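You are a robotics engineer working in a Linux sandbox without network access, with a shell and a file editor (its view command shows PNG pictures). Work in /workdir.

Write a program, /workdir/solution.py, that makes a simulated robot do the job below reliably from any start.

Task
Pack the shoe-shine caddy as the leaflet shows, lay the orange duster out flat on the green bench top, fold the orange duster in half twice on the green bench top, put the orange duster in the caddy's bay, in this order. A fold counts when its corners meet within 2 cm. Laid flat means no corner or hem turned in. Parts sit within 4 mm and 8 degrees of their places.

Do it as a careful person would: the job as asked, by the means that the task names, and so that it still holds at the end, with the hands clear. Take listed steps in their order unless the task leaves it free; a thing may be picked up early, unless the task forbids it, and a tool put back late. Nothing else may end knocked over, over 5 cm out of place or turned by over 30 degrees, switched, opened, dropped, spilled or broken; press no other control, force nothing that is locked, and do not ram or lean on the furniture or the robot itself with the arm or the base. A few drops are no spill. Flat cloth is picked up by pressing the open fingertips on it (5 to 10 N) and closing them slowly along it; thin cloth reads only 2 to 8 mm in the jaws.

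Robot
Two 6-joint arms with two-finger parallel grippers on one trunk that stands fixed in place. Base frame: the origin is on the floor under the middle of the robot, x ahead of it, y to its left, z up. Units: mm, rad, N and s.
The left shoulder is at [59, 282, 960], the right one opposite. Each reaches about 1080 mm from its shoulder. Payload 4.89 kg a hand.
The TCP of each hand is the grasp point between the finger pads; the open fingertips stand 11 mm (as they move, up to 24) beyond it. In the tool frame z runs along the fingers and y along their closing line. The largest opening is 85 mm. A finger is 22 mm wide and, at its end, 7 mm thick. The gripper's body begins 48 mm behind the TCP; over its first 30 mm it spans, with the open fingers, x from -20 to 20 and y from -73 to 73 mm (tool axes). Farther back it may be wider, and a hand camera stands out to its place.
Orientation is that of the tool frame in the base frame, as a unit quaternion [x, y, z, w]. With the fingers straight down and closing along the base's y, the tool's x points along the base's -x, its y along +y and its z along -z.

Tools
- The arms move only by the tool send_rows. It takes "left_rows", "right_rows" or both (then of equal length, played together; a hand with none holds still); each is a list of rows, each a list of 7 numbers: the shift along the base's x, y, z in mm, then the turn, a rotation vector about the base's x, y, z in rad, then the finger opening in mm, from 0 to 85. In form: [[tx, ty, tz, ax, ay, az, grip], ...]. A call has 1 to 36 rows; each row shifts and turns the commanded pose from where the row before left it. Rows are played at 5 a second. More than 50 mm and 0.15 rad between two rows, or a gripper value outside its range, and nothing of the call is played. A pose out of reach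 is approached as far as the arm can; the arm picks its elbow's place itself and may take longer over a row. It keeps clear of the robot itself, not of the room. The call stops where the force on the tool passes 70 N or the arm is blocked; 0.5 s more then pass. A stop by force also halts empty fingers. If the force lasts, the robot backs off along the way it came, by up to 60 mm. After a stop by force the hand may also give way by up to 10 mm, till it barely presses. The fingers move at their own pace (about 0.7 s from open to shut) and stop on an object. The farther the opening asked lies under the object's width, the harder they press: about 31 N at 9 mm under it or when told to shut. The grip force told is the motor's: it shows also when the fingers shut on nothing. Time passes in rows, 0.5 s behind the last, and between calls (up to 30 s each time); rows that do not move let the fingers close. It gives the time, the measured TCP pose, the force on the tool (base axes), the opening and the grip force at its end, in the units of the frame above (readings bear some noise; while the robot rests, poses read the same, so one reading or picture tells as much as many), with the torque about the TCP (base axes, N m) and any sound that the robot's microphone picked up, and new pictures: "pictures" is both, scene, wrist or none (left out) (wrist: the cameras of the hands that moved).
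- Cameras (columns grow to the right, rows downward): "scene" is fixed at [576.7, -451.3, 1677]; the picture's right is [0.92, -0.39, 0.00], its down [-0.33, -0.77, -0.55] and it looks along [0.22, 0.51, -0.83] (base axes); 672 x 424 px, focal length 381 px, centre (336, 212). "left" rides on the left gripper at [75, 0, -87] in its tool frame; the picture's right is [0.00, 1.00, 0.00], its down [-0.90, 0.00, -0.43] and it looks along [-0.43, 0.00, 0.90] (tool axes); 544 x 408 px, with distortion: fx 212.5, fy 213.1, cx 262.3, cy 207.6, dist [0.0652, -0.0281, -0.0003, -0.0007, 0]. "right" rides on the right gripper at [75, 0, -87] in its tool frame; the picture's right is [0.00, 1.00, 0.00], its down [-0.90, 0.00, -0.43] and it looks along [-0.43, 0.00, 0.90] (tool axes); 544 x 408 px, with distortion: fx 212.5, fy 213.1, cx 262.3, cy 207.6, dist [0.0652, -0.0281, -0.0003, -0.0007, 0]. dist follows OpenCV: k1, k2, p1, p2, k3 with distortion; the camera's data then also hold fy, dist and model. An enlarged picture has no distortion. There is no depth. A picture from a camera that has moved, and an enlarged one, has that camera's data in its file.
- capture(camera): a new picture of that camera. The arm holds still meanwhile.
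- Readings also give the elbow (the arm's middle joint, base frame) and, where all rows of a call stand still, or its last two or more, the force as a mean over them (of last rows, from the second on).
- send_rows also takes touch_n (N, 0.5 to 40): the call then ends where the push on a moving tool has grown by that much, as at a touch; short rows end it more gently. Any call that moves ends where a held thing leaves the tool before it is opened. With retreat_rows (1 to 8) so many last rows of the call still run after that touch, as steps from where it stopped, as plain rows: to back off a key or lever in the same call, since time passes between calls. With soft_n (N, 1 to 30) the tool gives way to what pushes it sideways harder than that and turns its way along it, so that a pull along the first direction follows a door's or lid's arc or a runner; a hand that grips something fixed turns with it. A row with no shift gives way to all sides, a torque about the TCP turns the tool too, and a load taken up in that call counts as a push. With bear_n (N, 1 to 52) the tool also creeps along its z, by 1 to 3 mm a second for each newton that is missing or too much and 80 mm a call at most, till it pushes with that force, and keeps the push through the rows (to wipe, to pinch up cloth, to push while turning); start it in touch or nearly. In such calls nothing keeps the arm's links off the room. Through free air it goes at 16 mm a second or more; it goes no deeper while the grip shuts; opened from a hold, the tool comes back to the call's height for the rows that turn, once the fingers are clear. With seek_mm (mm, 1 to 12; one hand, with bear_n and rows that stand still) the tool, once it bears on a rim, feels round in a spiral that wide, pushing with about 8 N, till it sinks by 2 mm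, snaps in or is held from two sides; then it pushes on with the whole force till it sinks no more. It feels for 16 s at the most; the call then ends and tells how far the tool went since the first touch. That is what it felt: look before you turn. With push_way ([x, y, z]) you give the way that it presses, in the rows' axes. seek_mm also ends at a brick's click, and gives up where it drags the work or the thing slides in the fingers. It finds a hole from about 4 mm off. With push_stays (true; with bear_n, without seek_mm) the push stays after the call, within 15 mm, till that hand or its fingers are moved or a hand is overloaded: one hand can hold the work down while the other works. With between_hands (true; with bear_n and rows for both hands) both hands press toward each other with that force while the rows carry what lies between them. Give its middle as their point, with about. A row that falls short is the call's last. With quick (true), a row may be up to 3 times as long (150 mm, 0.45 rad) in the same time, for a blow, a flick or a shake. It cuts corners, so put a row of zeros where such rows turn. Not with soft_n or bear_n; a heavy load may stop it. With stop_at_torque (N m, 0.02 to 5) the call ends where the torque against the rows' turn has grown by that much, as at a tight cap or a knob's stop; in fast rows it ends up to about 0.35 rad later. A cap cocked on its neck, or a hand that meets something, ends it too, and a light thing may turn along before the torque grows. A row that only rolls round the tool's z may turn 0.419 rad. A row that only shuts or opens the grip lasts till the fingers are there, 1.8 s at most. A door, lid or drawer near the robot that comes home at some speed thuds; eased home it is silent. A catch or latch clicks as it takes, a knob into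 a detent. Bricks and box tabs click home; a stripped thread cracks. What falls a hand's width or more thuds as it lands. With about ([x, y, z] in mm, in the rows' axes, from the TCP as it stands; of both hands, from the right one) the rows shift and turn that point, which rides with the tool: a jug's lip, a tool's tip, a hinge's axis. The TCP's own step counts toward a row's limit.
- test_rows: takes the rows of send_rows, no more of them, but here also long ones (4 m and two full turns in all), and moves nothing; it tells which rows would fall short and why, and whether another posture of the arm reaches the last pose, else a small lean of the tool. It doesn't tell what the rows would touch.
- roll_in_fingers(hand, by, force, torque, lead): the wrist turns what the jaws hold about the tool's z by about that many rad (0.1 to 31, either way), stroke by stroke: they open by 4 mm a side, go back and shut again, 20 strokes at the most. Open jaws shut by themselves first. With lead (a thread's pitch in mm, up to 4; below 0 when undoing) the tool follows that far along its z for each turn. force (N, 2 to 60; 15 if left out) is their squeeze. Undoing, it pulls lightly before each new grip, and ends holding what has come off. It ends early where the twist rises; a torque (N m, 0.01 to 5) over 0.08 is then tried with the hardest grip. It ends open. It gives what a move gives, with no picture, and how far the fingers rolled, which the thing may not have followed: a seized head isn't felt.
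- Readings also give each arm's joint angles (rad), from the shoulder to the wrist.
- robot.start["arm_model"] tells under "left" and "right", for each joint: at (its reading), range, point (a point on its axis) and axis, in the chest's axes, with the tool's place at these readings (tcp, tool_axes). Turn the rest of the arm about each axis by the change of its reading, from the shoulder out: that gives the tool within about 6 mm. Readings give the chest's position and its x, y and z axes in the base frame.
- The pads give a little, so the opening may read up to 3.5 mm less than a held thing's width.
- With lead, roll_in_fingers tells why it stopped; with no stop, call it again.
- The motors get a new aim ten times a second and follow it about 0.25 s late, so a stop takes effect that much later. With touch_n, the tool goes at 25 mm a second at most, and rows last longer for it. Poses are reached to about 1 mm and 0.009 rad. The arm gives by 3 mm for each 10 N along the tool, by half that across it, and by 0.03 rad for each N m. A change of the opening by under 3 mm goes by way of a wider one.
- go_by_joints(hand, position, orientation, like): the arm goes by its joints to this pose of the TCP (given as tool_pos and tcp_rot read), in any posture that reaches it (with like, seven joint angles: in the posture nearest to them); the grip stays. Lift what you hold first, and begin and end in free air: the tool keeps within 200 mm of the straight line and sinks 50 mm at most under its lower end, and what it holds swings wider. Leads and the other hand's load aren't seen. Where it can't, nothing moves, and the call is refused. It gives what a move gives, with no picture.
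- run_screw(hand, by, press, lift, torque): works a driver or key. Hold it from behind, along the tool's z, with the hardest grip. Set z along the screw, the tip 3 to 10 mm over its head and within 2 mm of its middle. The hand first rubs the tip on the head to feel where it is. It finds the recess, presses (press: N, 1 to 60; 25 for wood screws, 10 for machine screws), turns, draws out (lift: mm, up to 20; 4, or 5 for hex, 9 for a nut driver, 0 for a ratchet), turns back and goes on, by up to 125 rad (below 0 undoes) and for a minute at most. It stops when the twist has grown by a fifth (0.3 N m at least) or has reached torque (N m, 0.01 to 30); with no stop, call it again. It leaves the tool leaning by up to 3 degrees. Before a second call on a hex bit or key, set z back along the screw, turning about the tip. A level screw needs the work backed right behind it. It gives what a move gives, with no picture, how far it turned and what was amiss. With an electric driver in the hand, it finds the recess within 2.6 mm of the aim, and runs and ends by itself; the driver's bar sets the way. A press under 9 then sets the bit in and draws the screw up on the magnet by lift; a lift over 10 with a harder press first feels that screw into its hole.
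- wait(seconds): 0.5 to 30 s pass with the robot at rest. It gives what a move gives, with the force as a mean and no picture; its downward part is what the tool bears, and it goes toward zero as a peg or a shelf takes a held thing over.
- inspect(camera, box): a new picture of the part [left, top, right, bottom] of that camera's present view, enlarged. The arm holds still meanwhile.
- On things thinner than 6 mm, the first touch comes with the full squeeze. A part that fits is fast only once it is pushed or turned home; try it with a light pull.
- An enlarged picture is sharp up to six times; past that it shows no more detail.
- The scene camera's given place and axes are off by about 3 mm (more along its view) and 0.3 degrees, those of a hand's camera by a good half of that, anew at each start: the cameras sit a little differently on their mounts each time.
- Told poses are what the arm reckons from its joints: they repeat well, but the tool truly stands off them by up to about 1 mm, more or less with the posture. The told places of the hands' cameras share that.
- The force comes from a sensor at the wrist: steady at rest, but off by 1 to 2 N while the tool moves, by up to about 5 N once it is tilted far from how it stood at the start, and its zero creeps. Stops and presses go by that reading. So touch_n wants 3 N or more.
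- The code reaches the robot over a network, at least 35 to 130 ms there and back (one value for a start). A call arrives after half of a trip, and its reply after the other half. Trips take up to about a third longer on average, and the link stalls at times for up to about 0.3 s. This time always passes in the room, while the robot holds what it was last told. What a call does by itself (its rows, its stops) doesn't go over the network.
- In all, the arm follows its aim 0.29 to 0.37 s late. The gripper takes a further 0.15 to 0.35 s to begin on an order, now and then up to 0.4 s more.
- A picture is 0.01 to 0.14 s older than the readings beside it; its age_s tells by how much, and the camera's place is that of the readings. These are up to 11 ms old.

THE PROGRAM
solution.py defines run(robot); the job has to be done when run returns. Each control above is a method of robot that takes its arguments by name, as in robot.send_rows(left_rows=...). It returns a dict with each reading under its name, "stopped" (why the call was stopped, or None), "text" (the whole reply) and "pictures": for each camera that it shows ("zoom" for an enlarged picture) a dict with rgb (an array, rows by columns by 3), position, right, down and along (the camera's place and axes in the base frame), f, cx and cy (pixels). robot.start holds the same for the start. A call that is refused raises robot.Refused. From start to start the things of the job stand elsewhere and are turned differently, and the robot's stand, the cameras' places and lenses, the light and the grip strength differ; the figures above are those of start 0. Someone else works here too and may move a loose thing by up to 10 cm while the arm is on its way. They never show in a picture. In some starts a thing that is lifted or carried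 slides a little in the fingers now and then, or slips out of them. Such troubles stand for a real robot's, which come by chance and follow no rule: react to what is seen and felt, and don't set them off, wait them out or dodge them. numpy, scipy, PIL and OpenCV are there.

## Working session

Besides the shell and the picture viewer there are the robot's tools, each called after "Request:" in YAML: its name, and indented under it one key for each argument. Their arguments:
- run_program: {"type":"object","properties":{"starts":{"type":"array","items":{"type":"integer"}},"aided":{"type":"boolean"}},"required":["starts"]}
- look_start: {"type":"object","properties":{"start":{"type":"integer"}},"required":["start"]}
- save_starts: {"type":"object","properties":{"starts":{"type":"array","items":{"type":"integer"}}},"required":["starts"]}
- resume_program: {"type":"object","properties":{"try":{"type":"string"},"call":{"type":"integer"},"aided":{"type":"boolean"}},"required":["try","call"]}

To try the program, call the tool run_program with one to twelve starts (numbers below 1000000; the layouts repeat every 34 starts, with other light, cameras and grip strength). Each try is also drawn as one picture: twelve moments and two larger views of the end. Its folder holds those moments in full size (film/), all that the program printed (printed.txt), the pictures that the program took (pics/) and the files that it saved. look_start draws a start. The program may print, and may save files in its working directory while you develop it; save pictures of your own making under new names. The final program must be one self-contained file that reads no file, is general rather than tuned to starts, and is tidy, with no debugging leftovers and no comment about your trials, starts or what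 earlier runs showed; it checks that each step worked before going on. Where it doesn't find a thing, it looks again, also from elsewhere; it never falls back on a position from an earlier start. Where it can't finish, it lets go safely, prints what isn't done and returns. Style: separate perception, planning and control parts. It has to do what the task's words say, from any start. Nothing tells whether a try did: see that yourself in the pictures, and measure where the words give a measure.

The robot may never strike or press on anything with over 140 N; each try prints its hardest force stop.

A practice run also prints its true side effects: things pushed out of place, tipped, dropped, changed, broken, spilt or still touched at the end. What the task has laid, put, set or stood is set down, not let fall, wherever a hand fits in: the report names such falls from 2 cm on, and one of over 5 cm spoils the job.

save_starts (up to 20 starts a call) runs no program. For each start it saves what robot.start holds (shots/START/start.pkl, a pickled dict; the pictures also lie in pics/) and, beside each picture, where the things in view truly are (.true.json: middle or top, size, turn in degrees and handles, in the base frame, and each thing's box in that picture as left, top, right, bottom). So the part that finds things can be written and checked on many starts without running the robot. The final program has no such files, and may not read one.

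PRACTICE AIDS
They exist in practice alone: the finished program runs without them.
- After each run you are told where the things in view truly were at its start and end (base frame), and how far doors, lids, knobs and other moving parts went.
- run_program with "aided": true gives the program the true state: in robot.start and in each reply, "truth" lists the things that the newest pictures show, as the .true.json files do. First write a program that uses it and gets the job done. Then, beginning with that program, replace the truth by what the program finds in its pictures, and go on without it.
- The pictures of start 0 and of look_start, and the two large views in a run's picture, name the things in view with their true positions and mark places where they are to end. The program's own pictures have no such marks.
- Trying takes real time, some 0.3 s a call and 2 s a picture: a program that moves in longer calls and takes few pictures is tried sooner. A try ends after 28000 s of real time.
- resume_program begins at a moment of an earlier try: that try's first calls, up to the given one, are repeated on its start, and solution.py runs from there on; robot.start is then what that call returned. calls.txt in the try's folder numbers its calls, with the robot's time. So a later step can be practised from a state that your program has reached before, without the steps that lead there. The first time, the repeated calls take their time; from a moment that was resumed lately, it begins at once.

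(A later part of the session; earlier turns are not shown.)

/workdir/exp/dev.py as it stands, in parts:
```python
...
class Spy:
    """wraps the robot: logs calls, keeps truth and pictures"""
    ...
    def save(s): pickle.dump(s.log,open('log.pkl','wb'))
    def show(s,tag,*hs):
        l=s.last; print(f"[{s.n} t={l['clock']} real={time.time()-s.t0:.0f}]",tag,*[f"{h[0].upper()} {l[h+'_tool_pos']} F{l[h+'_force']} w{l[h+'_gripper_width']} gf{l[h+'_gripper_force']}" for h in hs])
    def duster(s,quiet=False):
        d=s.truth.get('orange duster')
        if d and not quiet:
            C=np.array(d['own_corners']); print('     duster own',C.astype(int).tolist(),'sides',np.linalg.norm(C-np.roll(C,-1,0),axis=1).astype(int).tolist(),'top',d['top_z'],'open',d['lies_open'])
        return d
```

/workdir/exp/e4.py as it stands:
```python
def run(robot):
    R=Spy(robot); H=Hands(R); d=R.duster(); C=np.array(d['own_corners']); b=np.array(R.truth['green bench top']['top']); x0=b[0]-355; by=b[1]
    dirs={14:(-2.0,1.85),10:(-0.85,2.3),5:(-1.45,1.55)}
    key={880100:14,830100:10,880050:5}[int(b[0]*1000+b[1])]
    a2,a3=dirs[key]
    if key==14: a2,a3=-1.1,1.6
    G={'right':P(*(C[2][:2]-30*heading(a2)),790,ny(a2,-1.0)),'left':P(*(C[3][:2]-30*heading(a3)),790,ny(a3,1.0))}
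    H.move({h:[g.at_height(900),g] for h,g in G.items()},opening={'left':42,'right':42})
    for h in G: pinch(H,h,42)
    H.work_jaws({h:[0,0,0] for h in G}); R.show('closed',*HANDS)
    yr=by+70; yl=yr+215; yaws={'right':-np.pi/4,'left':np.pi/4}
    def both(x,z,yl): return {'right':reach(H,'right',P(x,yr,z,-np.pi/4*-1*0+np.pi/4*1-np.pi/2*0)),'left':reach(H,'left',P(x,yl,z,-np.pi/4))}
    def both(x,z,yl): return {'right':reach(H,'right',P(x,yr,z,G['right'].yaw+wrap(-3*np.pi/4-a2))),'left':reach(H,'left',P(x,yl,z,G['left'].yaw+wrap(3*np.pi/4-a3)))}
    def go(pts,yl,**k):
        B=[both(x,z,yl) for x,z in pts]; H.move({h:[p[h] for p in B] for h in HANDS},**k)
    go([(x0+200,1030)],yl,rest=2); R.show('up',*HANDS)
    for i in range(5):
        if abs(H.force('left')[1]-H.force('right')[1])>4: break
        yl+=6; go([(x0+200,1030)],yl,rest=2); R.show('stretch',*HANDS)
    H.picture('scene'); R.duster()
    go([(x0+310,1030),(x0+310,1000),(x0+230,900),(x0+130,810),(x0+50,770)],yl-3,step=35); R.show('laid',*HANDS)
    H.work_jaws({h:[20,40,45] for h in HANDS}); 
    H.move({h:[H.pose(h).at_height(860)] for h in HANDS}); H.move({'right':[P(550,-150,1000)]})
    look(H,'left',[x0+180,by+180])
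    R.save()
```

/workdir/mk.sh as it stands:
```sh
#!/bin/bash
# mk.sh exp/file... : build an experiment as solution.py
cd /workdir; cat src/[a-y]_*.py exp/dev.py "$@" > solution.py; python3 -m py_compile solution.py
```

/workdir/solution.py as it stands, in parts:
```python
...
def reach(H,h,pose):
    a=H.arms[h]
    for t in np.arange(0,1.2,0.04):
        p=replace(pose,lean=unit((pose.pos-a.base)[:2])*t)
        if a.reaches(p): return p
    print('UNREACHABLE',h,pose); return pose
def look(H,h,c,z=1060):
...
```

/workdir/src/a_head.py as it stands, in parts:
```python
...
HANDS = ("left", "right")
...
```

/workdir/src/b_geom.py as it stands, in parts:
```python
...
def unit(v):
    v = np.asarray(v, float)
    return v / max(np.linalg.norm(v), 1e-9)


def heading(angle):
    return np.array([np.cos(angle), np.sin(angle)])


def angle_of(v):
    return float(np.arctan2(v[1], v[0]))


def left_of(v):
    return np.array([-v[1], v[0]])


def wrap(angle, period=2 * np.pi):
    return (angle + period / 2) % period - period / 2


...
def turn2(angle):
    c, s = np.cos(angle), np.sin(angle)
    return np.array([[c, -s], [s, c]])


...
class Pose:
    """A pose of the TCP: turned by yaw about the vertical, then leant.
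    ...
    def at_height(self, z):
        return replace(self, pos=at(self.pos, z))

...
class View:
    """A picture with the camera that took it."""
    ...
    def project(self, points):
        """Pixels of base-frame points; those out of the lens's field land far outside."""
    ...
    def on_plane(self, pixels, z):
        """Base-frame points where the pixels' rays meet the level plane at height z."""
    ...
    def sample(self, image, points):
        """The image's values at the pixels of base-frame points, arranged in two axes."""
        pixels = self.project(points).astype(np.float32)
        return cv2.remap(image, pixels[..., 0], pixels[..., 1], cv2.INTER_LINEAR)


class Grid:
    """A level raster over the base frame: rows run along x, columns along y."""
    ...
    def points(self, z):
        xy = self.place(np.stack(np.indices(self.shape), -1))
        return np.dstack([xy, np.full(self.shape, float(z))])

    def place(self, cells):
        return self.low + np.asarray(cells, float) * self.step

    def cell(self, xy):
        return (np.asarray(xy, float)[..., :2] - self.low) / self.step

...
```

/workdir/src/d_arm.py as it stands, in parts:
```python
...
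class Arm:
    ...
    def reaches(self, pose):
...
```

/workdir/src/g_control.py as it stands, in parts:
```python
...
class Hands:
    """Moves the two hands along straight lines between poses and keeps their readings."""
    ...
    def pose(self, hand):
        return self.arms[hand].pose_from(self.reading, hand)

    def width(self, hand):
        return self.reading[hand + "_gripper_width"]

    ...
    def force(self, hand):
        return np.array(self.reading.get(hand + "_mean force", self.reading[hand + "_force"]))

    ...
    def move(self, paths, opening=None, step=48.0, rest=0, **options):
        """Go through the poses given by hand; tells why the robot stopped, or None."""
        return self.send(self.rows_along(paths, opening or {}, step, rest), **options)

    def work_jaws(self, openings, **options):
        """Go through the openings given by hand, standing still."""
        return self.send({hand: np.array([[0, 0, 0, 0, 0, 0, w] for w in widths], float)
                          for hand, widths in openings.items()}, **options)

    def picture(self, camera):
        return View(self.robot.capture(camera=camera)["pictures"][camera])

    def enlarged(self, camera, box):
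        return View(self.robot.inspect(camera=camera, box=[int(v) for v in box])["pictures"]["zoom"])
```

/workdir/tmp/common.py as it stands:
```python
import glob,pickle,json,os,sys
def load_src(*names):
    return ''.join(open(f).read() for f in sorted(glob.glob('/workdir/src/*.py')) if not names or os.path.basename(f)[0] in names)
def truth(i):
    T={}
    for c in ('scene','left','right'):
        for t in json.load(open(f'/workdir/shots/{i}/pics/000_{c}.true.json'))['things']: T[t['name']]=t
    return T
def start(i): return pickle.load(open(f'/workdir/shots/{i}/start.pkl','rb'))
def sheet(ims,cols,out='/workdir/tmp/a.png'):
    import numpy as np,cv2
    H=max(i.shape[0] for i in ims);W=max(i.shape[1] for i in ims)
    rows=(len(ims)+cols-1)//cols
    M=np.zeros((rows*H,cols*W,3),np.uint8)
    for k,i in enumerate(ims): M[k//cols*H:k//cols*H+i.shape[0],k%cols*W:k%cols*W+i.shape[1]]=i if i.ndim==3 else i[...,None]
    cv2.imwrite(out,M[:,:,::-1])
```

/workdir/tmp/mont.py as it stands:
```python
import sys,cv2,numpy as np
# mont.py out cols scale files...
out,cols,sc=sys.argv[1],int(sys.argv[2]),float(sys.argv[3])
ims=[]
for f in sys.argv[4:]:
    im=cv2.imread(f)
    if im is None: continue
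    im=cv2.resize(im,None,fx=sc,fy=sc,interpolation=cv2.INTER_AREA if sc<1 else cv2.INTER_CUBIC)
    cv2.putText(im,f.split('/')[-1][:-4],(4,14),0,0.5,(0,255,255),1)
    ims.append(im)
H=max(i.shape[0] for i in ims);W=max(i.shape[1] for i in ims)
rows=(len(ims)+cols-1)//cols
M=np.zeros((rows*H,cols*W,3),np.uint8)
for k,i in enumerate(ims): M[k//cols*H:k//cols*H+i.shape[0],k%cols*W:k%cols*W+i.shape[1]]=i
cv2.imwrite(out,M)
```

```bash
cd /workdir/runs; for d in $(ls | tail -3); do ls -l --time-style=full-iso $d/solution.py $d/film.png; done; python3 /workdir/tmp/mont.py /workdir/tmp/a.png 2 0.8 $(for d in $(ls | tail -3); do ls $d/pics/*.png | grep -v /000; done)
```

```text
-rw-r--r-- 1 agent agent 1637024 1970-01-01 00:00:00.000000000 +0000 008_start10/film.png
-rw-r--r-- 1 agent agent   17101 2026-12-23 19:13:31.477992777 +0000 008_start10/solution.py
-rw-r--r-- 1 agent agent 1484145 1970-01-01 00:00:00.000000000 +0000 008_start14/film.png
-rw-r--r-- 1 agent agent   17101 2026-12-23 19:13:32.149352408 +0000 008_start14/solution.py
-rw-r--r-- 1 agent agent 1430104 1970-01-01 00:00:00.000000000 +0000 008_start5/film.png
-rw-r--r-- 1 agent agent   17101 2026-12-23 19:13:30.463565436 +0000 008_start5/solution.py
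```

View /workdir/tmp/a.png

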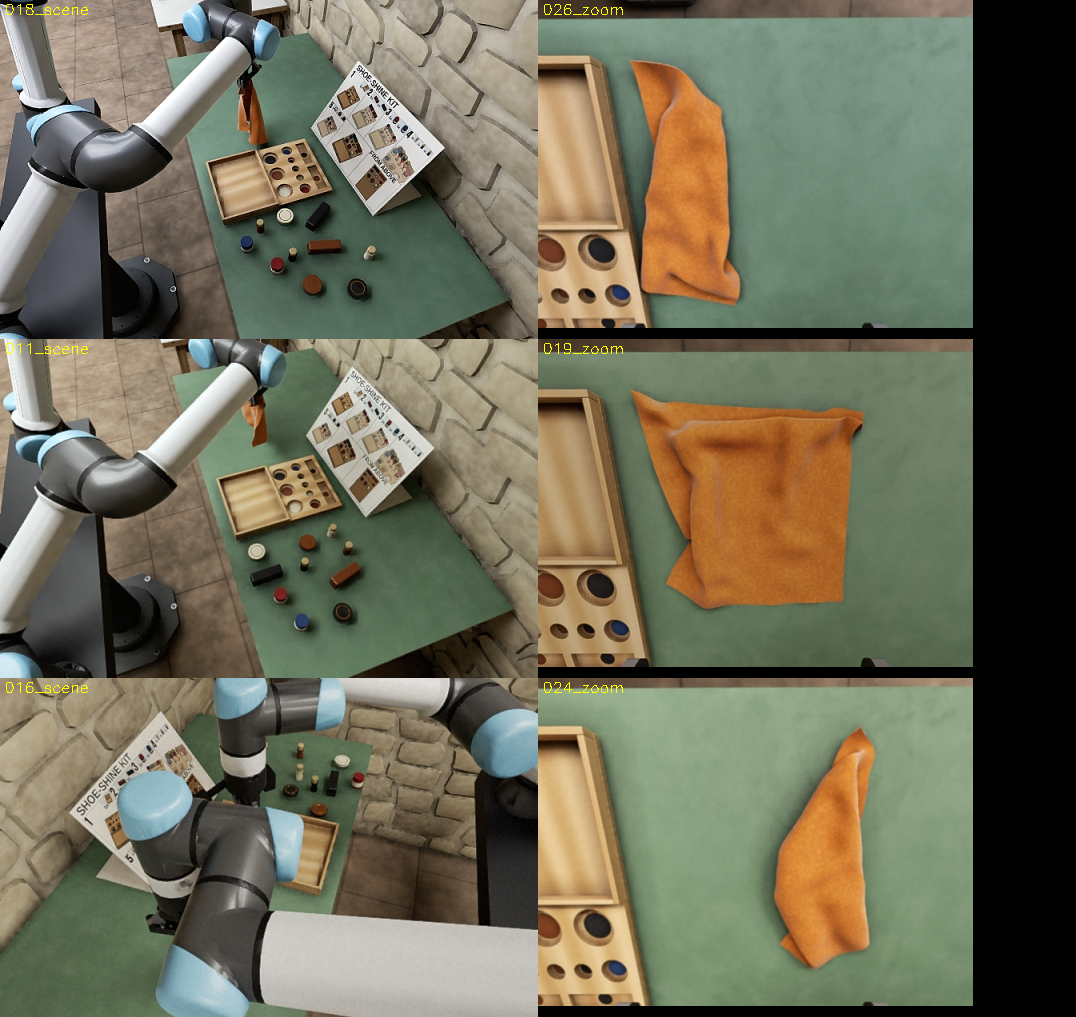

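```bash
cd /workdir; cat > src/c3_cloth.py <<'E'

# ======================================================================================
# Perception: the duster
# ======================================================================================

def log_colour(rgb):
    return np.log(rgb.astype(np.float32) + 8.0)


def orangeness(rgb):
    """Above zero on the duster, below it on the green bench; half-way at the border."""
    rgb = rgb.astype(np.float32)
    return (rgb[..., 0] - 1.1 * rgb[..., 1]) / (rgb[..., 0] + rgb[..., 1] + 20.0)


@dataclass
class Corner:
    """A sharp tip of the duster's outline. Its two sides run from it in the outline's sense."""
    tip: np.ndarray
    before: np.ndarray
    after: np.ndarray
    score: float

    @property
    def inward(self):
        return unit(self.before + self.after)


def trace_outline(mask, grid):
    """The largest outline of a mask, anticlockwise in the base frame, a point each mm."""
    contours, _ = cv2.findContours(mask.astype(np.uint8), cv2.RETR_EXTERNAL, cv2.CHAIN_APPROX_NONE)
    if not contours:
        return None
    line = grid.place(max(contours, key=cv2.contourArea)[:, 0, ::-1])
    if len(line) < 50:
        return None
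    line = ndimage.gaussian_filter1d(line, 1.0, axis=0, mode="wrap")
    if cv2.contourArea(line.astype(np.float32), True) < 0:
        line = line[::-1]
    line = np.vstack([line, line[:1]])
    run = np.r_[0, np.cumsum(np.linalg.norm(np.diff(line, axis=0), axis=1))]
    marks = np.arange(0, run[-1], 1.0)
    return np.c_[np.interp(marks, run, line[:, 0]), np.interp(marks, run, line[:, 1])]


def fit_line(points):
    """A point of the line, its way from the first point to the last, and the misfit."""
    middle = points.mean(0)
    _, spread, axes = np.linalg.svd(points - middle, full_matrices=False)
    way = axes[0] * np.sign((points[-1] - points[0]) @ axes[0])
    return middle, way, spread[1] / np.sqrt(len(points))


def cross2(a, b):
    return a[..., 0] * b[..., 1] - a[..., 1] * b[..., 0]


def find_corners(outline):
    """The outline's tips, best first: sharp, square ones with straight sides score near 1."""
    count = len(outline)
    back, forth = np.roll(outline, 9, 0) - outline, np.roll(outline, -9, 0) - outline
    bend = np.pi - np.arctan2(cross2(forth, back), np.sum(forth * back, 1)) % (2 * np.pi)
    peaks = (bend == ndimage.maximum_filter1d(bend, 19, mode="wrap")) & (bend > 0.6)
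    corners = []
    for i in np.flatnonzero(peaks):
        sides = [outline[(i + sense * np.arange(4, 46)) % count] for sense in (-1, 1)]
        (a, way_a, _), (b, way_b, _) = [fit_line(side[:16]) for side in sides]
        if cross2(way_b, way_a) < 0.25:
            continue
        tip = a + way_a * cross2(b - a, way_b) / cross2(way_a, way_b)
        (_, before, misfit_a), (_, after, misfit_b) = [fit_line(side) for side in sides]
        opening = np.arctan2(cross2(after, before), after @ before)
        blunt = max(np.linalg.norm(outline - tip, axis=1).min() - 1.0, 0.0)
        skew = (opening - np.pi / 2) / (0.3 if opening > np.pi / 2 else 0.5)
        flaws = skew ** 2 + (blunt / 1.5) ** 2 + (misfit_a ** 2 + misfit_b ** 2) / 1.2 ** 2
        corners.append(Corner(tip if blunt < 3 else outline[i], before, after, float(1 / (1 + flaws))))
    return sorted(corners, key=lambda corner: -corner.score)

E
cat > tmp/v2.py <<'E'
from common import *
exec(load_src())
ims=[]
for f in sys.argv[1:]:
  for n,cam,p,tr in pickle.load(open(f+'/log.pkl','rb')):
    if cam!='zoom' or p['along'][2]>-0.8: continue
    d=[t for t in tr if t['name']=='orange duster'][0];c=np.array(d['centre'])
    g=Grid(c[:2]-220,c[:2]+220,1.0); v=View(p); im=v.sample(v.rgb,g.points(742))
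    m=(orangeness(im)>0.03)&(im[...,2]<0.55*im[...,0])
    m=ndimage.binary_opening(ndimage.binary_fill_holes(m))
    o=trace_outline(m,g)
    for q in g.cell(o): im[int(round(q[0])),int(round(q[1]))]=(255,255,255)
    for k in find_corners(o):
        q=g.cell(k.tip)[::-1].astype(int); cv2.putText(im,f'{k.score:.2f}',tuple(q+5),0,0.4,(255,255,0),1)
    for k,p in enumerate(d['own_corners']):
        q=g.cell(v.on_plane(v.project(p),742))[::-1].astype(int); cv2.circle(im,tuple(q),5,(0,0,255),1)
    ims.append(im)
sheet(ims,4)
E
cd tmp; python3 v2.py ../runs/00[4-8]*
```

```text
(no output)
```

View /workdir/tmp/a.png

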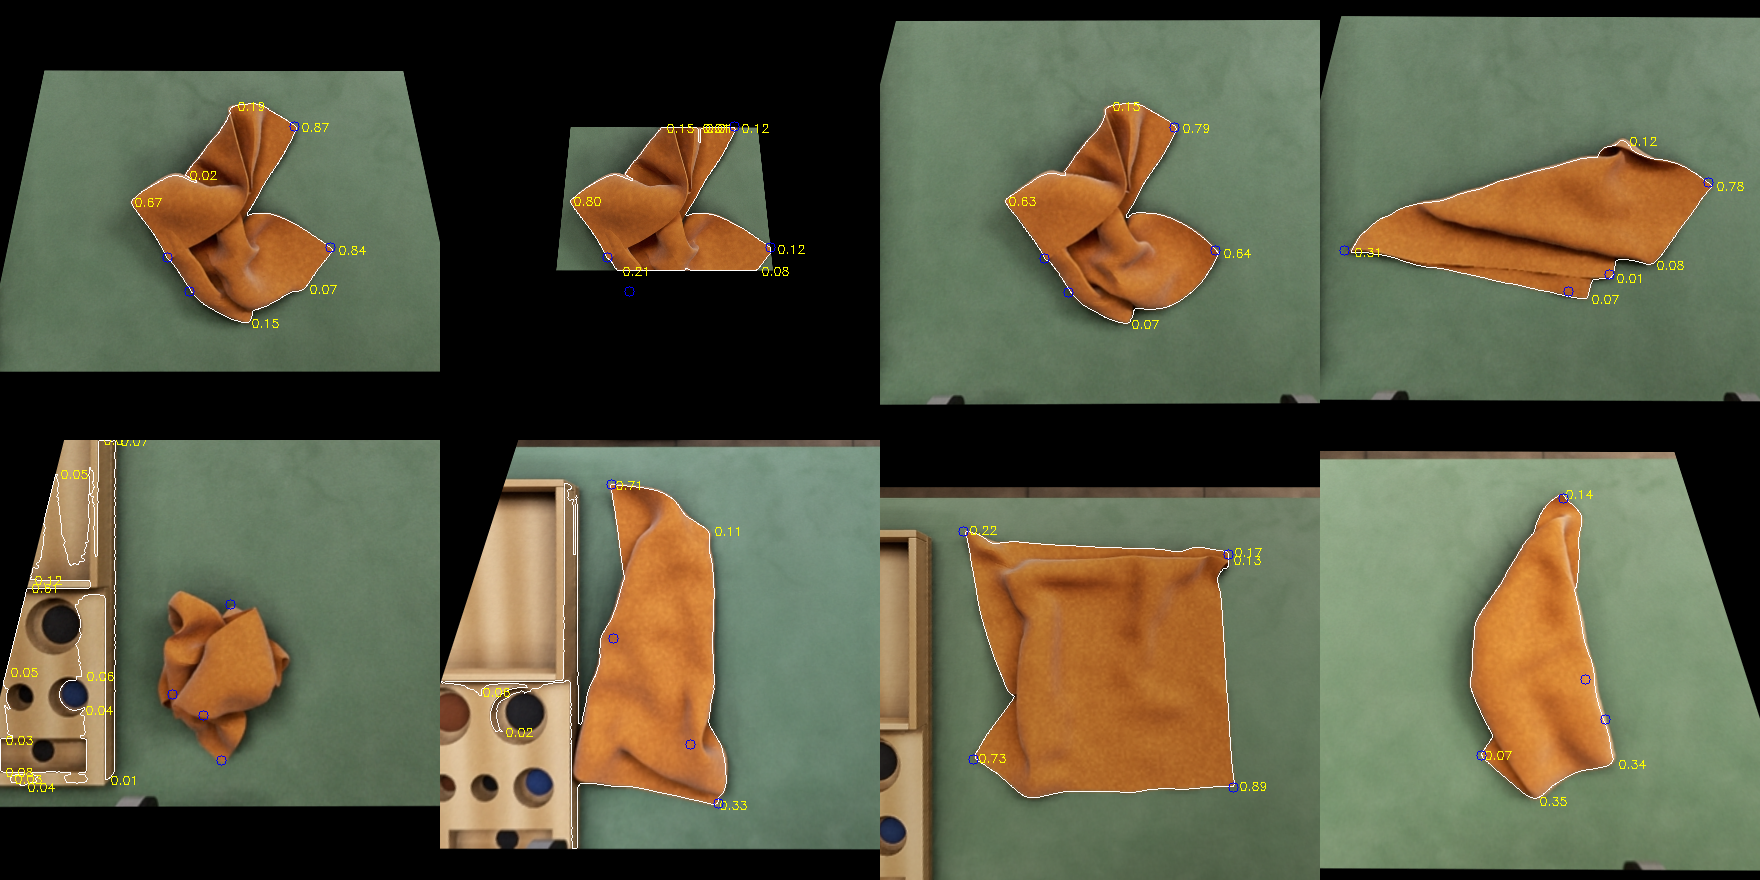

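```bash
cd /workdir; cat > exp/cl.py <<'E'
import os
START=int(os.getcwd().split('start')[-1]); VAR=START//34
def P(x,y,z,yaw=0,lean=(0,0)): return Pose(np.array([x,y,z],float),yaw,np.array(lean,float))
def reach(H,h,pose,way=None):
    a=H.arms[h]
    for t in np.arange(0,1.2,0.04):
        w=unit((pose.pos-a.base)[:2])
        if way is not None: w=way*np.sign(way@w)
        p=replace(pose,lean=w*t)
        if a.reaches(p): return p
    print('UNREACHABLE',h,pose); return pose
def bench(R):
    b=np.array(R.truth['green bench top']['top']); return b[0]-355,b[1]
def look(H,h,c,z=1060):
    H.move({h:[reach(H,h,P(c[0]+10,c[1],z))]},opening={h:85}); v=H.enlarged(h,[100,0,425,240]); H.robot.duster()
    x0,by=bench(H.robot); g=Grid([x0,by+14],[x0+480,by+520],1.0); im=v.sample(v.rgb,g.points(742))
    m=(orangeness(im)>0.03)&(im[...,2]<0.6*im[...,0]); m=ndimage.binary_opening(ndimage.binary_fill_holes(m))
    o=trace_outline(m,g); print('     area',int(np.sqrt(cv2.contourArea(o.astype(np.float32)))),'rect',np.round(cv2.minAreaRect(o.astype(np.float32))[1]))
    return find_corners(o)
def touch(H,h,zmax=772):
    for i in range(3):
        H.move({h:[H.pose(h).at_height(750)]},touch_n=4,step=10)
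        if H.pose(h).pos[2]<zmax: break
def pinch(H,hs,w,force=7,n=3):
    for h in hs: touch(H,h)
    H.work_jaws({h:[w,*np.linspace(w,8,n+1)[1:]] for h in hs},bear_n=force); H.robot.show('bear',*hs)
    H.work_jaws({h:[0,0] for h in hs}); H.robot.show('pinched',*hs)
def ny(a,ref=0): return ref+wrap(a-ref,np.pi)
def match(cs,p): return min(cs,key=lambda k:np.linalg.norm(k.tip-np.array(p[:2])))
E
cat > exp/e5.py <<'E'
VARS=[('P',13,22,36,0),('P',13,18,36,0),('P',13,10,44,0),('P',13,16,24,0),('P',13,22,36,1),('D',15,15,28,1),('E',22,13,36,1),('P',8,18,28,1)]
def spread(H,kr,kl,sense):
    """sense -1: drag toward the robot"""
    R=H.robot; kind,a,c,w,rel=VARS[VAR]; x0,by=bench(R)
    G={};turn={}
    for h,k in (('right',kr),('left',kl)):
        # anticlockwise outline: near edge runs from left to right
        e,n=(k.after,k.before) if (h=='left')==(sense<0) else (k.before,k.after)
        sg=np.sign(cross2(e,n)); mid=unit(e+n); e,n=turn2(-sg*np.pi/4)@mid,turn2(sg*np.pi/4)@mid
        close={'P':n,'E':e,'D':left_of(mid)}[kind]
        turn[h]=wrap(angle_of([-sense,0])-angle_of(n))
        yaw=angle_of(close)-np.pi/2
        pan=0.55 if h=='right' else 0.0
        yaw=ny(yaw,pan-turn[h]/2)
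        if kind=='P': yaw=(np.pi/2 if h=='right' else -np.pi/2)-turn[h]
        G[h]=reach(H,h,P(*(k.tip+a*e+c*n),778,yaw),heading(yaw))
    H.move({h:[g.at_height(880),g] for h,g in G.items()},opening={'left':w,'right':w})
    pinch(H,HANDS,w)
    if min(H.width(h) for h in HANDS)<0.8: print('FAILED pinch'); return False
    yr=by+60; yl=yr+270-2*a-22
    def go(pts,yl,**k):
        H.move({h:[reach(H,h,P(x,yr if h=='right' else yl,z,G[h].yaw+turn[h])) for x,z in pts] for h in HANDS},**k)
    xs=x0+290 if sense<0 else x0+40
    go([(xs,1030)],yl,rest=2); R.show('up',*HANDS)
    for i in range(6):
        if abs(H.force('left')[1]-H.force('right')[1])>3: break
        yl+=6; go([(xs,1030)],yl,rest=2); R.show('stretch',*HANDS)
    H.picture('scene'); R.duster()
    go([(xs,995),(xs+sense*80,900),(xs+sense*170,815),(xs+sense*235,772)],yl-3,step=35); R.show('laid',*HANDS)
    if rel:
        for h in HANDS: touch(H,h)
        H.work_jaws({h:[w/3,w*2/3,w,w] for h in HANDS},bear_n=3)
    else: H.work_jaws({h:[20,30,30] for h in HANDS})
    H.move({h:[reach(H,h,H.pose(h).at_height(850))] for h in HANDS}); H.move({'right':[P(550,-100,1000,0.8)]})
    return True
def run(robot):
    R=Spy(robot); H=Hands(R); d=R.duster(); C=np.array(d['own_corners']); x0,by=bench(R); print(VARS[VAR])
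    try:
        cs=look(H,'left',d['centre'])
        if not spread(H,match(cs,C[2]),match(cs,C[3]),-1): return
        cs=look(H,'left',[x0+180,by+180]); C=np.array(R.duster(1)['own_corners'])
        if not spread(H,match(cs,C[1]),match(cs,C[0]),1): return
        cs=look(H,'left',[x0+160,by+180])
    finally: R.save()
E
./mk.sh exp/cl.py exp/e5.py
cat > tmp/vz.py <<'E'
# vz.py size cols runs... : top views of the zoom pictures of these runs
from common import *
exec(load_src('a','b'))
ims=[];size=int(sys.argv[1]);cols=int(sys.argv[2])
for f in sys.argv[3:]:
  if not os.path.exists(f+'/log.pkl'): continue
  row=[]
  for n,cam,p,tr in pickle.load(open(f+'/log.pkl','rb')):
    if cam!='zoom' or p['along'][2]>-0.6: continue
    d=[t for t in tr if t['name']=='orange duster']
    if not d: continue
    d=d[0];c=np.array(d['centre'])
    g=Grid(c[:2]-200,c[:2]+200,1.0); v=View(p); im=v.sample(v.rgb,g.points(742))
    for k,p in enumerate(d['own_corners']):
        q=g.cell(v.on_plane(v.project(p),742))[::-1].astype(int); cv2.circle(im,tuple(q),5,(0,0,255),2)
    im=cv2.resize(im,(size,size),interpolation=cv2.INTER_AREA)
    cv2.putText(im,f"{f.split('start')[-1]}:{n} {d['lies_open']} h{d['top_z']-740:.0f}",(3,12),0,0.4,(255,255,255),1)
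    row.append(im)
  row=row[int(os.environ.get('SKIP',0)):]
  per=int(os.environ.get('PER',0))
  if per: row=(row+[np.zeros((size,size,3),np.uint8)]*per)[:per]
  ims+=row
sheet(ims,cols)
E
```

```text
(no output)
```

Request:
run_program:
  starts: [10,44,78,112,146,180,214,248]
  aided: true

```text
start 10: the program crashed; ended at 1 s after 2 calls; force stops 0; side effects: none; picture: runs/009_start10/film.png
truly, at the start (base frame, mm): black wax tin middle [805.0, -442.0, 753.0], turned 154.0 degrees; brown wax tin middle [693.0, -393.0, 753.0], turned 144.0 degrees; cream wax tin middle [698.0, -171.0, 753.0], turned 87.0 degrees; black dauber middle [673.0, -299.0, 768.0], turned 36.0 degrees; brown dauber middle [613.0, -183.0, 768.0], turned 88.0 degrees; cream dauber middle [884.0, -366.0, 768.0], turned 140.0 degrees; blue cream pot middle [558.0, -225.0, 763.0], turned -58.0 degrees; red cream pot middle [620.0, -315.0, 763.0], turned -85.0 degrees; black buffing brush middle [796.0, -203.0, 758.0], turned -148.0 degrees; brown buffing brush middle [771.0, -303.0, 758.0], turned -15.0 degrees; orange duster middle [632.0, 310.0, 759.0], its own corners [[712.0, 373.0, 754.0], [700.0, 288.0, 753.0], [634.0, 184.0, 744.0], [522.0, 362.0, 748.0]], 34% lying open; green bench top top [830.0, 100.0, 740.0], turned -90.0 degrees; caddy's bay top [602.0, -10.0, 752.0], turned -90.0 degrees; shoe-shine caddy middle [695.0, -10.0, 758.0], turned -90.0 degrees
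truly, at the end (base frame, mm): black wax tin middle [805.0, -442.0, 753.0], turned 154.0 degrees; brown wax tin middle [693.0, -393.0, 753.0], turned 144.0 degrees; cream wax tin middle [698.0, -171.0, 753.0], turned 87.0 degrees; black dauber middle [673.0, -299.0, 768.0], turned 36.0 degrees; brown dauber middle [613.0, -183.0, 768.0], turned 88.0 degrees; cream dauber middle [884.0, -366.0, 768.0], turned 140.0 degrees; blue cream pot middle [558.0, -225.0, 763.0], turned -58.0 degrees; red cream pot middle [620.0, -315.0, 763.0], turned -85.0 degrees; black buffing brush middle [796.0, -203.0, 758.0], turned -148.0 degrees; brown buffing brush middle [771.0, -303.0, 758.0], turned -15.0 degrees; orange duster middle [632.0, 310.0, 759.0], its own corners [[712.0, 373.0, 754.0], [700.0, 288.0, 753.0], [634.0, 184.0, 744.0], [522.0, 362.0, 748.0]], 34% lying open; green bench top top [830.0, 100.0, 740.0], turned -90.0 degrees; caddy's bay top [602.0, -10.0, 752.0], turned -90.0 degrees; shoe-shine caddy middle [695.0, -10.0, 758.0], turned -90.0 degrees
     duster own [[712, 373, 754], [700, 288, 753], [634, 184, 744], [522, 362, 748]] sides [85, 123, 210, 190] top 804.0 open 0.34
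('P', 13, 22, 36, 0)
     duster own [[712, 373, 754], [700, 288, 753], [634, 184, 744], [522, 362, 748]] sides [85, 123, 210, 190] top 804.0 open 0.34
Traceback (most recent call last):
  File "solution.py", line 409, in run
    cs=look(H,'left',d['centre'])
  File "solution.py", line 358, in look
    m=(orangeness(im)>0.03)&(im[...,2]<0.6*im[...,0]); m=ndimage.binary_opening(ndimage.binary_fill_holes(m))
       ^^^^^^^^^^
NameError: name 'orangeness' is not defined

start 44: the program crashed; ended at 1 s after 2 calls; force stops 0; side effects: none; picture: runs/009_start44/film.png
truly, at the start (base frame, mm): black wax tin middle [805.0, -442.0, 753.0], turned 154.0 degrees; brown wax tin middle [693.0, -393.0, 753.0], turned 144.0 degrees; cream wax tin middle [698.0, -171.0, 753.0], turned 87.0 degrees; black dauber middle [673.0, -299.0, 768.0], turned 36.0 degrees; brown dauber middle [613.0, -183.0, 768.0], turned 88.0 degrees; cream dauber middle [884.0, -366.0, 768.0], turned 140.0 degrees; blue cream pot middle [558.0, -225.0, 763.0], turned -58.0 degrees; red cream pot middle [620.0, -315.0, 763.0], turned -85.0 degrees; black buffing brush middle [796.0, -203.0, 758.0], turned -148.0 degrees; brown buffing brush middle [771.0, -303.0, 758.0], turned -15.0 degrees; orange duster middle [632.0, 310.0, 759.0], its own corners [[712.0, 373.0, 754.0], [700.0, 288.0, 753.0], [634.0, 184.0, 744.0], [522.0, 362.0, 748.0]], 34% lying open; green bench top top [830.0, 100.0, 740.0], turned -90.0 degrees; caddy's bay top [602.0, -10.0, 752.0], turned -90.0 degrees; shoe-shine caddy middle [695.0, -10.0, 758.0], turned -90.0 degrees
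truly, at the end (base frame, mm): black wax tin middle [805.0, -442.0, 753.0], turned 154.0 degrees; brown wax tin middle [693.0, -393.0, 753.0], turned 144.0 degrees; cream wax tin middle [698.0, -171.0, 753.0], turned 87.0 degrees; black dauber middle [673.0, -299.0, 768.0], turned 36.0 degrees; brown dauber middle [613.0, -183.0, 768.0], turned 88.0 degrees; cream dauber middle [884.0, -366.0, 768.0], turned 140.0 degrees; blue cream pot middle [558.0, -225.0, 763.0], turned -58.0 degrees; red cream pot middle [620.0, -315.0, 763.0], turned -85.0 degrees; black buffing brush middle [796.0, -203.0, 758.0], turned -148.0 degrees; brown buffing brush middle [771.0, -303.0, 758.0], turned -15.0 degrees; orange duster middle [632.0, 310.0, 759.0], its own corners [[712.0, 373.0, 754.0], [700.0, 288.0, 753.0], [634.0, 184.0, 744.0], [522.0, 362.0, 748.0]], 34% lying open; green bench top top [830.0, 100.0, 740.0], turned -90.0 degrees; caddy's bay top [602.0, -10.0, 752.0], turned -90.0 degrees; shoe-shine caddy middle [695.0, -10.0, 758.0], turned -90.0 degrees
     duster own [[712, 373, 754], [700, 288, 753], [634, 184, 744], [522, 362, 748]] sides [85, 123, 210, 190] top 804.0 open 0.34
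('P', 13, 18, 36, 0)
     duster own [[712, 373, 754], [700, 288, 753], [634, 184, 744], [522, 362, 748]] sides [85, 123, 210, 190] top 804.0 open 0.34
Traceback (most recent call last):
  File "solution.py", line 409, in run
    cs=look(H,'left',d['centre'])
  File "solution.py", line 358, in look
    m=(orangeness(im)>0.03)&(im[...,2]<0.6*im[...,0]); m=ndimage.binary_opening(ndimage.binary_fill_holes(m))
       ^^^^^^^^^^
NameError: name 'orangeness' is not defined

start 78: the program crashed; ended at 2 s after 2 calls; force stops 0; side effects: none; picture: runs/009_start78/film.png
truly, at the start (base frame, mm): black wax tin middle [805.0, -442.0, 753.0], turned 154.0 degrees; brown wax tin middle [693.0, -393.0, 753.0], turned 144.0 degrees; cream wax tin middle [698.0, -171.0, 753.0], turned 87.0 degrees; black dauber middle [673.0, -299.0, 768.0], turned 36.0 degrees; brown dauber middle [613.0, -183.0, 768.0], turned 88.0 degrees; cream dauber middle [884.0, -366.0, 768.0], turned 140.0 degrees; blue cream pot middle [558.0, -225.0, 763.0], turned -58.0 degrees; red cream pot middle [620.0, -315.0, 763.0], turned -85.0 degrees; black buffing brush middle [796.0, -203.0, 758.0], turned -148.0 degrees; brown buffing brush middle [771.0, -303.0, 758.0], turned -15.0 degrees; orange duster middle [632.0, 310.0, 759.0], its own corners [[712.0, 373.0, 754.0], [700.0, 288.0, 753.0], [634.0, 184.0, 744.0], [522.0, 362.0, 748.0]], 34% lying open; green bench top top [830.0, 100.0, 740.0], turned -90.0 degrees; caddy's bay top [602.0, -10.0, 752.0], turned -90.0 degrees; shoe-shine caddy middle [695.0, -10.0, 758.0], turned -90.0 degrees
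truly, at the end (base frame, mm): black wax tin middle [805.0, -442.0, 753.0], turned 154.0 degrees; brown wax tin middle [693.0, -393.0, 753.0], turned 144.0 degrees; cream wax tin middle [698.0, -171.0, 753.0], turned 87.0 degrees; black dauber middle [673.0, -299.0, 768.0], turned 36.0 degrees; brown dauber middle [613.0, -183.0, 768.0], turned 88.0 degrees; cream dauber middle [884.0, -366.0, 768.0], turned 140.0 degrees; blue cream pot middle [558.0, -225.0, 763.0], turned -58.0 degrees; red cream pot middle [620.0, -315.0, 763.0], turned -85.0 degrees; black buffing brush middle [796.0, -203.0, 758.0], turned -148.0 degrees; brown buffing brush middle [771.0, -303.0, 758.0], turned -15.0 degrees; orange duster middle [632.0, 310.0, 759.0], its own corners [[712.0, 373.0, 754.0], [700.0, 288.0, 753.0], [634.0, 184.0, 744.0], [522.0, 362.0, 748.0]], 34% lying open; green bench top top [830.0, 100.0, 740.0], turned -90.0 degrees; caddy's bay top [602.0, -10.0, 752.0], turned -90.0 degrees; shoe-shine caddy middle [695.0, -10.0, 758.0], turned -90.0 degrees
     duster own [[712, 373, 754], [700, 288, 753], [634, 184, 744], [522, 362, 748]] sides [85, 123, 210, 190] top 804.0 open 0.34
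('P', 13, 10, 44, 0)
     duster own [[712, 373, 754], [700, 288, 753], [634, 184, 744], [522, 362, 748]] sides [85, 123, 210, 190] top 804.0 open 0.34
Traceback (most recent call last):
  File "solution.py", line 409, in run
    cs=look(H,'left',d['centre'])
  File "solution.py", line 358, in look
    m=(orangeness(im)>0.03)&(im[...,2]<0.6*im[...,0]); m=ndimage.binary_opening(ndimage.binary_fill_holes(m))
       ^^^^^^^^^^
NameError: name 'orangeness' is not defined

start 112: the program crashed; ended at 2 s after 2 calls; force stops 0; side effects: none; picture: runs/009_start112/film.png
truly, at the start (base frame, mm): black wax tin middle [805.0, -442.0, 753.0], turned 154.0 degrees; brown wax tin middle [693.0, -393.0, 753.0], turned 144.0 degrees; cream wax tin middle [698.0, -171.0, 753.0], turned 87.0 degrees; black dauber middle [673.0, -299.0, 768.0], turned 36.0 degrees; brown dauber middle [613.0, -183.0, 768.0], turned 88.0 degrees; cream dauber middle [884.0, -366.0, 768.0], turned 140.0 degrees; blue cream pot middle [558.0, -225.0, 763.0], turned -58.0 degrees; red cream pot middle [620.0, -315.0, 763.0], turned -85.0 degrees; black buffing brush middle [796.0, -203.0, 758.0], turned -148.0 degrees; brown buffing brush middle [771.0, -303.0, 758.0], turned -15.0 degrees; orange duster middle [632.0, 310.0, 759.0], its own corners [[712.0, 373.0, 754.0], [700.0, 288.0, 753.0], [634.0, 184.0, 744.0], [522.0, 362.0, 748.0]], 34% lying open; green bench top top [830.0, 100.0, 740.0], turned -90.0 degrees; caddy's bay top [602.0, -10.0, 752.0], turned -90.0 degrees
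truly, at the end (base frame, mm): black wax tin middle [805.0, -442.0, 753.0], turned 154.0 degrees; brown wax tin middle [693.0, -393.0, 753.0], turned 144.0 degrees; cream wax tin middle [698.0, -171.0, 753.0], turned 87.0 degrees; black dauber middle [673.0, -299.0, 768.0], turned 36.0 degrees; brown dauber middle [613.0, -183.0, 768.0], turned 88.0 degrees; cream dauber middle [884.0, -366.0, 768.0], turned 140.0 degrees; blue cream pot middle [558.0, -225.0, 763.0], turned -58.0 degrees; red cream pot middle [620.0, -315.0, 763.0], turned -85.0 degrees; black buffing brush middle [796.0, -203.0, 758.0], turned -148.0 degrees; brown buffing brush middle [771.0, -303.0, 758.0], turned -15.0 degrees; orange duster middle [632.0, 310.0, 759.0], its own corners [[712.0, 373.0, 754.0], [700.0, 288.0, 753.0], [634.0, 184.0, 744.0], [522.0, 362.0, 748.0]], 34% lying open; green bench top top [830.0, 100.0, 740.0], turned -90.0 degrees; caddy's bay top [602.0, -10.0, 752.0], turned -90.0 degrees
     duster own [[712, 373, 754], [700, 288, 753], [634, 184, 744], [522, 362, 748]] sides [85, 123, 210, 190] top 804.0 open 0.34
('P', 13, 16, 24, 0)
     duster own [[712, 373, 754], [700, 288, 753], [634, 184, 744], [522, 362, 748]] sides [85, 123, 210, 190] top 804.0 open 0.34
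Traceback (most recent call last):
  File "solution.py", line 409, in run
    cs=look(H,'left',d['centre'])
  File "solution.py", line 358, in look
    m=(orangeness(im)>0.03)&(im[...,2]<0.6*im[...,0]); m=ndimage.binary_opening(ndimage.binary_fill_holes(m))
       ^^^^^^^^^^
NameError: name 'orangeness' is not defined

start 146: the program crashed; ended at 2 s after 2 calls; force stops 0; side effects: none; picture: runs/009_start146/film.png
truly, at the start (base frame, mm): black wax tin middle [805.0, -442.0, 753.0], turned 154.0 degrees; brown wax tin middle [693.0, -393.0, 753.0], turned 144.0 degrees; cream wax tin middle [698.0, -171.0, 753.0], turned 87.0 degrees; black dauber middle [673.0, -299.0, 768.0], turned 36.0 degrees; brown dauber middle [613.0, -183.0, 768.0], turned 88.0 degrees; cream dauber middle [884.0, -366.0, 768.0], turned 140.0 degrees; blue cream pot middle [558.0, -225.0, 763.0], turned -58.0 degrees; red cream pot middle [620.0, -315.0, 763.0], turned -85.0 degrees; black buffing brush middle [796.0, -203.0, 758.0], turned -148.0 degrees; brown buffing brush middle [771.0, -303.0, 758.0], turned -15.0 degrees; orange duster middle [632.0, 310.0, 759.0], its own corners [[712.0, 373.0, 754.0], [700.0, 288.0, 753.0], [634.0, 184.0, 744.0], [522.0, 362.0, 748.0]], 34% lying open; green bench top top [830.0, 100.0, 740.0], turned -90.0 degrees; caddy's bay top [602.0, -10.0, 752.0], turned -90.0 degrees; shoe-shine caddy middle [695.0, -10.0, 758.0], turned -90.0 degrees
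truly, at the end (base frame, mm): black wax tin middle [805.0, -442.0, 753.0], turned 154.0 degrees; brown wax tin middle [693.0, -393.0, 753.0], turned 144.0 degrees; cream wax tin middle [698.0, -171.0, 753.0], turned 87.0 degrees; black dauber middle [673.0, -299.0, 768.0], turned 36.0 degrees; brown dauber middle [613.0, -183.0, 768.0], turned 88.0 degrees; cream dauber middle [884.0, -366.0, 768.0], turned 140.0 degrees; blue cream pot middle [558.0, -225.0, 763.0], turned -58.0 degrees; red cream pot middle [620.0, -315.0, 763.0], turned -85.0 degrees; black buffing brush middle [796.0, -203.0, 758.0], turned -148.0 degrees; brown buffing brush middle [771.0, -303.0, 758.0], turned -15.0 degrees; orange duster middle [632.0, 310.0, 759.0], its own corners [[712.0, 373.0, 754.0], [700.0, 288.0, 753.0], [634.0, 184.0, 744.0], [522.0, 362.0, 748.0]], 34% lying open; green bench top top [830.0, 100.0, 740.0], turned -90.0 degrees; caddy's bay top [602.0, -10.0, 752.0], turned -90.0 degrees; shoe-shine caddy middle [695.0, -10.0, 758.0], turned -90.0 degrees
     duster own [[712, 373, 754], [700, 288, 753], [634, 184, 744], [522, 362, 748]] sides [85, 123, 210, 190] top 804.0 open 0.34
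('P', 13, 22, 36, 1)
     duster own [[712, 373, 754], [700, 288, 753], [634, 184, 744], [522, 362, 748]] sides [85, 123, 210, 190] top 804.0 open 0.34
Traceback (most recent call last):
  File "solution.py", line 409, in run
    cs=look(H,'left',d['centre'])
  File "solution.py", line 358, in look
    m=(orangeness(im)>0.03)&(im[...,2]<0.6*im[...,0]); m=ndimage.binary_opening(ndimage.binary_fill_holes(m))
       ^^^^^^^^^^
NameError: name 'orangeness' is not defined

start 180: the program crashed; ended at 2 s after 2 calls; force stops 0; side effects: none; picture: runs/009_start180/film.png
truly, at the start (base frame, mm): black wax tin middle [805.0, -442.0, 753.0], turned 154.0 degrees; brown wax tin middle [693.0, -393.0, 753.0], turned 144.0 degrees; cream wax tin middle [698.0, -171.0, 753.0], turned 87.0 degrees; black dauber middle [673.0, -299.0, 768.0], turned 36.0 degrees; brown dauber middle [613.0, -183.0, 768.0], turned 88.0 degrees; cream dauber middle [884.0, -366.0, 768.0], turned 140.0 degrees; blue cream pot middle [558.0, -225.0, 763.0], turned -58.0 degrees; red cream pot middle [620.0, -315.0, 763.0], turned -85.0 degrees; black buffing brush middle [796.0, -203.0, 758.0], turned -148.0 degrees; brown buffing brush middle [771.0, -303.0, 758.0], turned -15.0 degrees; orange duster middle [632.0, 310.0, 759.0], its own corners [[712.0, 373.0, 754.0], [700.0, 288.0, 753.0], [634.0, 184.0, 744.0], [522.0, 362.0, 748.0]], 34% lying open; green bench top top [830.0, 100.0, 740.0], turned -90.0 degrees; caddy's bay top [602.0, -10.0, 752.0], turned -90.0 degrees; shoe-shine caddy middle [695.0, -10.0, 758.0], turned -90.0 degrees
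truly, at the end (base frame, mm): black wax tin middle [805.0, -442.0, 753.0], turned 154.0 degrees; brown wax tin middle [693.0, -393.0, 753.0], turned 144.0 degrees; cream wax tin middle [698.0, -171.0, 753.0], turned 87.0 degrees; black dauber middle [673.0, -299.0, 768.0], turned 36.0 degrees; brown dauber middle [613.0, -183.0, 768.0], turned 88.0 degrees; cream dauber middle [884.0, -366.0, 768.0], turned 140.0 degrees; blue cream pot middle [558.0, -225.0, 763.0], turned -58.0 degrees; red cream pot middle [620.0, -315.0, 763.0], turned -85.0 degrees; black buffing brush middle [796.0, -203.0, 758.0], turned -148.0 degrees; brown buffing brush middle [771.0, -303.0, 758.0], turned -15.0 degrees; orange duster middle [632.0, 310.0, 759.0], its own corners [[712.0, 373.0, 754.0], [700.0, 288.0, 753.0], [634.0, 184.0, 744.0], [522.0, 362.0, 748.0]], 34% lying open; green bench top top [830.0, 100.0, 740.0], turned -90.0 degrees; caddy's bay top [602.0, -10.0, 752.0], turned -90.0 degrees; shoe-shine caddy middle [695.0, -10.0, 758.0], turned -90.0 degrees
     duster own [[712, 373, 754], [700, 288, 753], [634, 184, 744], [522, 362, 748]] sides [85, 123, 210, 190] top 804.0 open 0.34
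('D', 15, 15, 28, 1)
     duster own [[712, 373, 754], [700, 288, 753], [634, 184, 744], [522, 362, 748]] sides [85, 123, 210, 190] top 804.0 open 0.34
Traceback (most recent call last):
  File "solution.py", line 409, in run
    cs=look(H,'left',d['centre'])
  File "solution.py", line 358, in look
    m=(orangeness(im)>0.03)&(im[...,2]<0.6*im[...,0]); m=ndimage.binary_opening(ndimage.binary_fill_holes(m))
       ^^^^^^^^^^
NameError: name 'orangeness' is not defined

start 214: the program crashed; ended at 1 s after 2 calls; force stops 0; side effects: none; picture: runs/009_start214/film.png
truly, at the start (base frame, mm): black wax tin middle [805.0, -442.0, 753.0], turned 154.0 degrees; brown wax tin middle [693.0, -393.0, 753.0], turned 144.0 degrees; cream wax tin middle [698.0, -171.0, 753.0], turned 87.0 degrees; black dauber middle [673.0, -299.0, 768.0], turned 36.0 degrees; brown dauber middle [613.0, -183.0, 768.0], turned 88.0 degrees; cream dauber middle [884.0, -366.0, 768.0], turned 140.0 degrees; blue cream pot middle [558.0, -225.0, 763.0], turned -58.0 degrees; red cream pot middle [620.0, -315.0, 763.0], turned -85.0 degrees; black buffing brush middle [796.0, -203.0, 758.0], turned -148.0 degrees; brown buffing brush middle [771.0, -303.0, 758.0], turned -15.0 degrees; orange duster middle [632.0, 310.0, 759.0], its own corners [[712.0, 373.0, 754.0], [700.0, 288.0, 753.0], [634.0, 184.0, 744.0], [522.0, 362.0, 748.0]], 34% lying open; green bench top top [830.0, 100.0, 740.0], turned -90.0 degrees; caddy's bay top [602.0, -10.0, 752.0], turned -90.0 degrees; shoe-shine caddy middle [695.0, -10.0, 758.0], turned -90.0 degrees
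truly, at the end (base frame, mm): black wax tin middle [805.0, -442.0, 753.0], turned 154.0 degrees; brown wax tin middle [693.0, -393.0, 753.0], turned 144.0 degrees; cream wax tin middle [698.0, -171.0, 753.0], turned 87.0 degrees; black dauber middle [673.0, -299.0, 768.0], turned 36.0 degrees; brown dauber middle [613.0, -183.0, 768.0], turned 88.0 degrees; cream dauber middle [884.0, -366.0, 768.0], turned 140.0 degrees; blue cream pot middle [558.0, -225.0, 763.0], turned -58.0 degrees; red cream pot middle [620.0, -315.0, 763.0], turned -85.0 degrees; black buffing brush middle [796.0, -203.0, 758.0], turned -148.0 degrees; brown buffing brush middle [771.0, -303.0, 758.0], turned -15.0 degrees; orange duster middle [632.0, 310.0, 759.0], its own corners [[712.0, 373.0, 754.0], [700.0, 288.0, 753.0], [634.0, 184.0, 744.0], [522.0, 362.0, 748.0]], 34% lying open; green bench top top [830.0, 100.0, 740.0], turned -90.0 degrees; caddy's bay top [602.0, -10.0, 752.0], turned -90.0 degrees; shoe-shine caddy middle [695.0, -10.0, 758.0], turned -90.0 degrees
     duster own [[712, 373, 754], [700, 288, 753], [634, 184, 744], [522, 362, 748]] sides [85, 123, 210, 190] top 804.0 open 0.34
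('E', 22, 13, 36, 1)
     duster own [[712, 373, 754], [700, 288, 753], [634, 184, 744], [522, 362, 748]] sides [85, 123, 210, 190] top 804.0 open 0.34
Traceback (most recent call last):
  File "solution.py", line 409, in run
    cs=look(H,'left',d['centre'])
  File "solution.py", line 358, in look
    m=(orangeness(im)>0.03)&(im[...,2]<0.6*im[...,0]); m=ndimage.binary_opening(ndimage.binary_fill_holes(m))
       ^^^^^^^^^^
NameError: name 'orangeness' is not defined

start 248: the program crashed; ended at 1 s after 2 calls; force stops 0; side effects: none; picture: runs/009_start248/film.png
truly, at the start (base frame, mm): black wax tin middle [805.0, -442.0, 753.0], turned 154.0 degrees; brown wax tin middle [693.0, -393.0, 753.0], turned 144.0 degrees; cream wax tin middle [698.0, -171.0, 753.0], turned 87.0 degrees; black dauber middle [673.0, -299.0, 768.0], turned 36.0 degrees; brown dauber middle [613.0, -183.0, 768.0], turned 88.0 degrees; cream dauber middle [884.0, -366.0, 768.0], turned 140.0 degrees; blue cream pot middle [558.0, -225.0, 763.0], turned -58.0 degrees; red cream pot middle [620.0, -315.0, 763.0], turned -85.0 degrees; black buffing brush middle [796.0, -203.0, 758.0], turned -148.0 degrees; brown buffing brush middle [771.0, -303.0, 758.0], turned -15.0 degrees; orange duster middle [632.0, 310.0, 759.0], its own corners [[712.0, 373.0, 754.0], [700.0, 288.0, 753.0], [634.0, 184.0, 744.0], [522.0, 362.0, 748.0]], 34% lying open; green bench top top [830.0, 100.0, 740.0], turned -90.0 degrees; caddy's bay top [602.0, -10.0, 752.0], turned -90.0 degrees; shoe-shine caddy middle [695.0, -10.0, 758.0], turned -90.0 degrees
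truly, at the end (base frame, mm): black wax tin middle [805.0, -442.0, 753.0], turned 154.0 degrees; brown wax tin middle [693.0, -393.0, 753.0], turned 144.0 degrees; cream wax tin middle [698.0, -171.0, 753.0], turned 87.0 degrees; black dauber middle [673.0, -299.0, 768.0], turned 36.0 degrees; brown dauber middle [613.0, -183.0, 768.0], turned 88.0 degrees; cream dauber middle [884.0, -366.0, 768.0], turned 140.0 degrees; blue cream pot middle [558.0, -225.0, 763.0], turned -58.0 degrees; red cream pot middle [620.0, -315.0, 763.0], turned -85.0 degrees; black buffing brush middle [796.0, -203.0, 758.0], turned -148.0 degrees; brown buffing brush middle [771.0, -303.0, 758.0], turned -15.0 degrees; orange duster middle [632.0, 310.0, 759.0], its own corners [[712.0, 373.0, 754.0], [700.0, 288.0, 753.0], [634.0, 184.0, 744.0], [522.0, 362.0, 748.0]], 34% lying open; green bench top top [830.0, 100.0, 740.0], turned -90.0 degrees; caddy's bay top [602.0, -10.0, 752.0], turned -90.0 degrees; shoe-shine caddy middle [695.0, -10.0, 758.0], turned -90.0 degrees
     duster own [[712, 373, 754], [700, 288, 753], [634, 184, 744], [522, 362, 748]] sides [85, 123, 210, 190] top 804.0 open 0.34
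('P', 8, 18, 28, 1)
     duster own [[712, 373, 754], [700, 288, 753], [634, 184, 744], [522, 362, 748]] sides [85, 123, 210, 190] top 804.0 open 0.34
Traceback (most recent call last):
  File "solution.py", line 409, in run
    cs=look(H,'left',d['centre'])
  File "solution.py", line 358, in look
    m=(orangeness(im)>0.03)&(im[...,2]<0.6*im[...,0]); m=ndimage.binary_opening(ndimage.binary_fill_holes(m))
       ^^^^^^^^^^
NameError: name 'orangeness' is not defined
```

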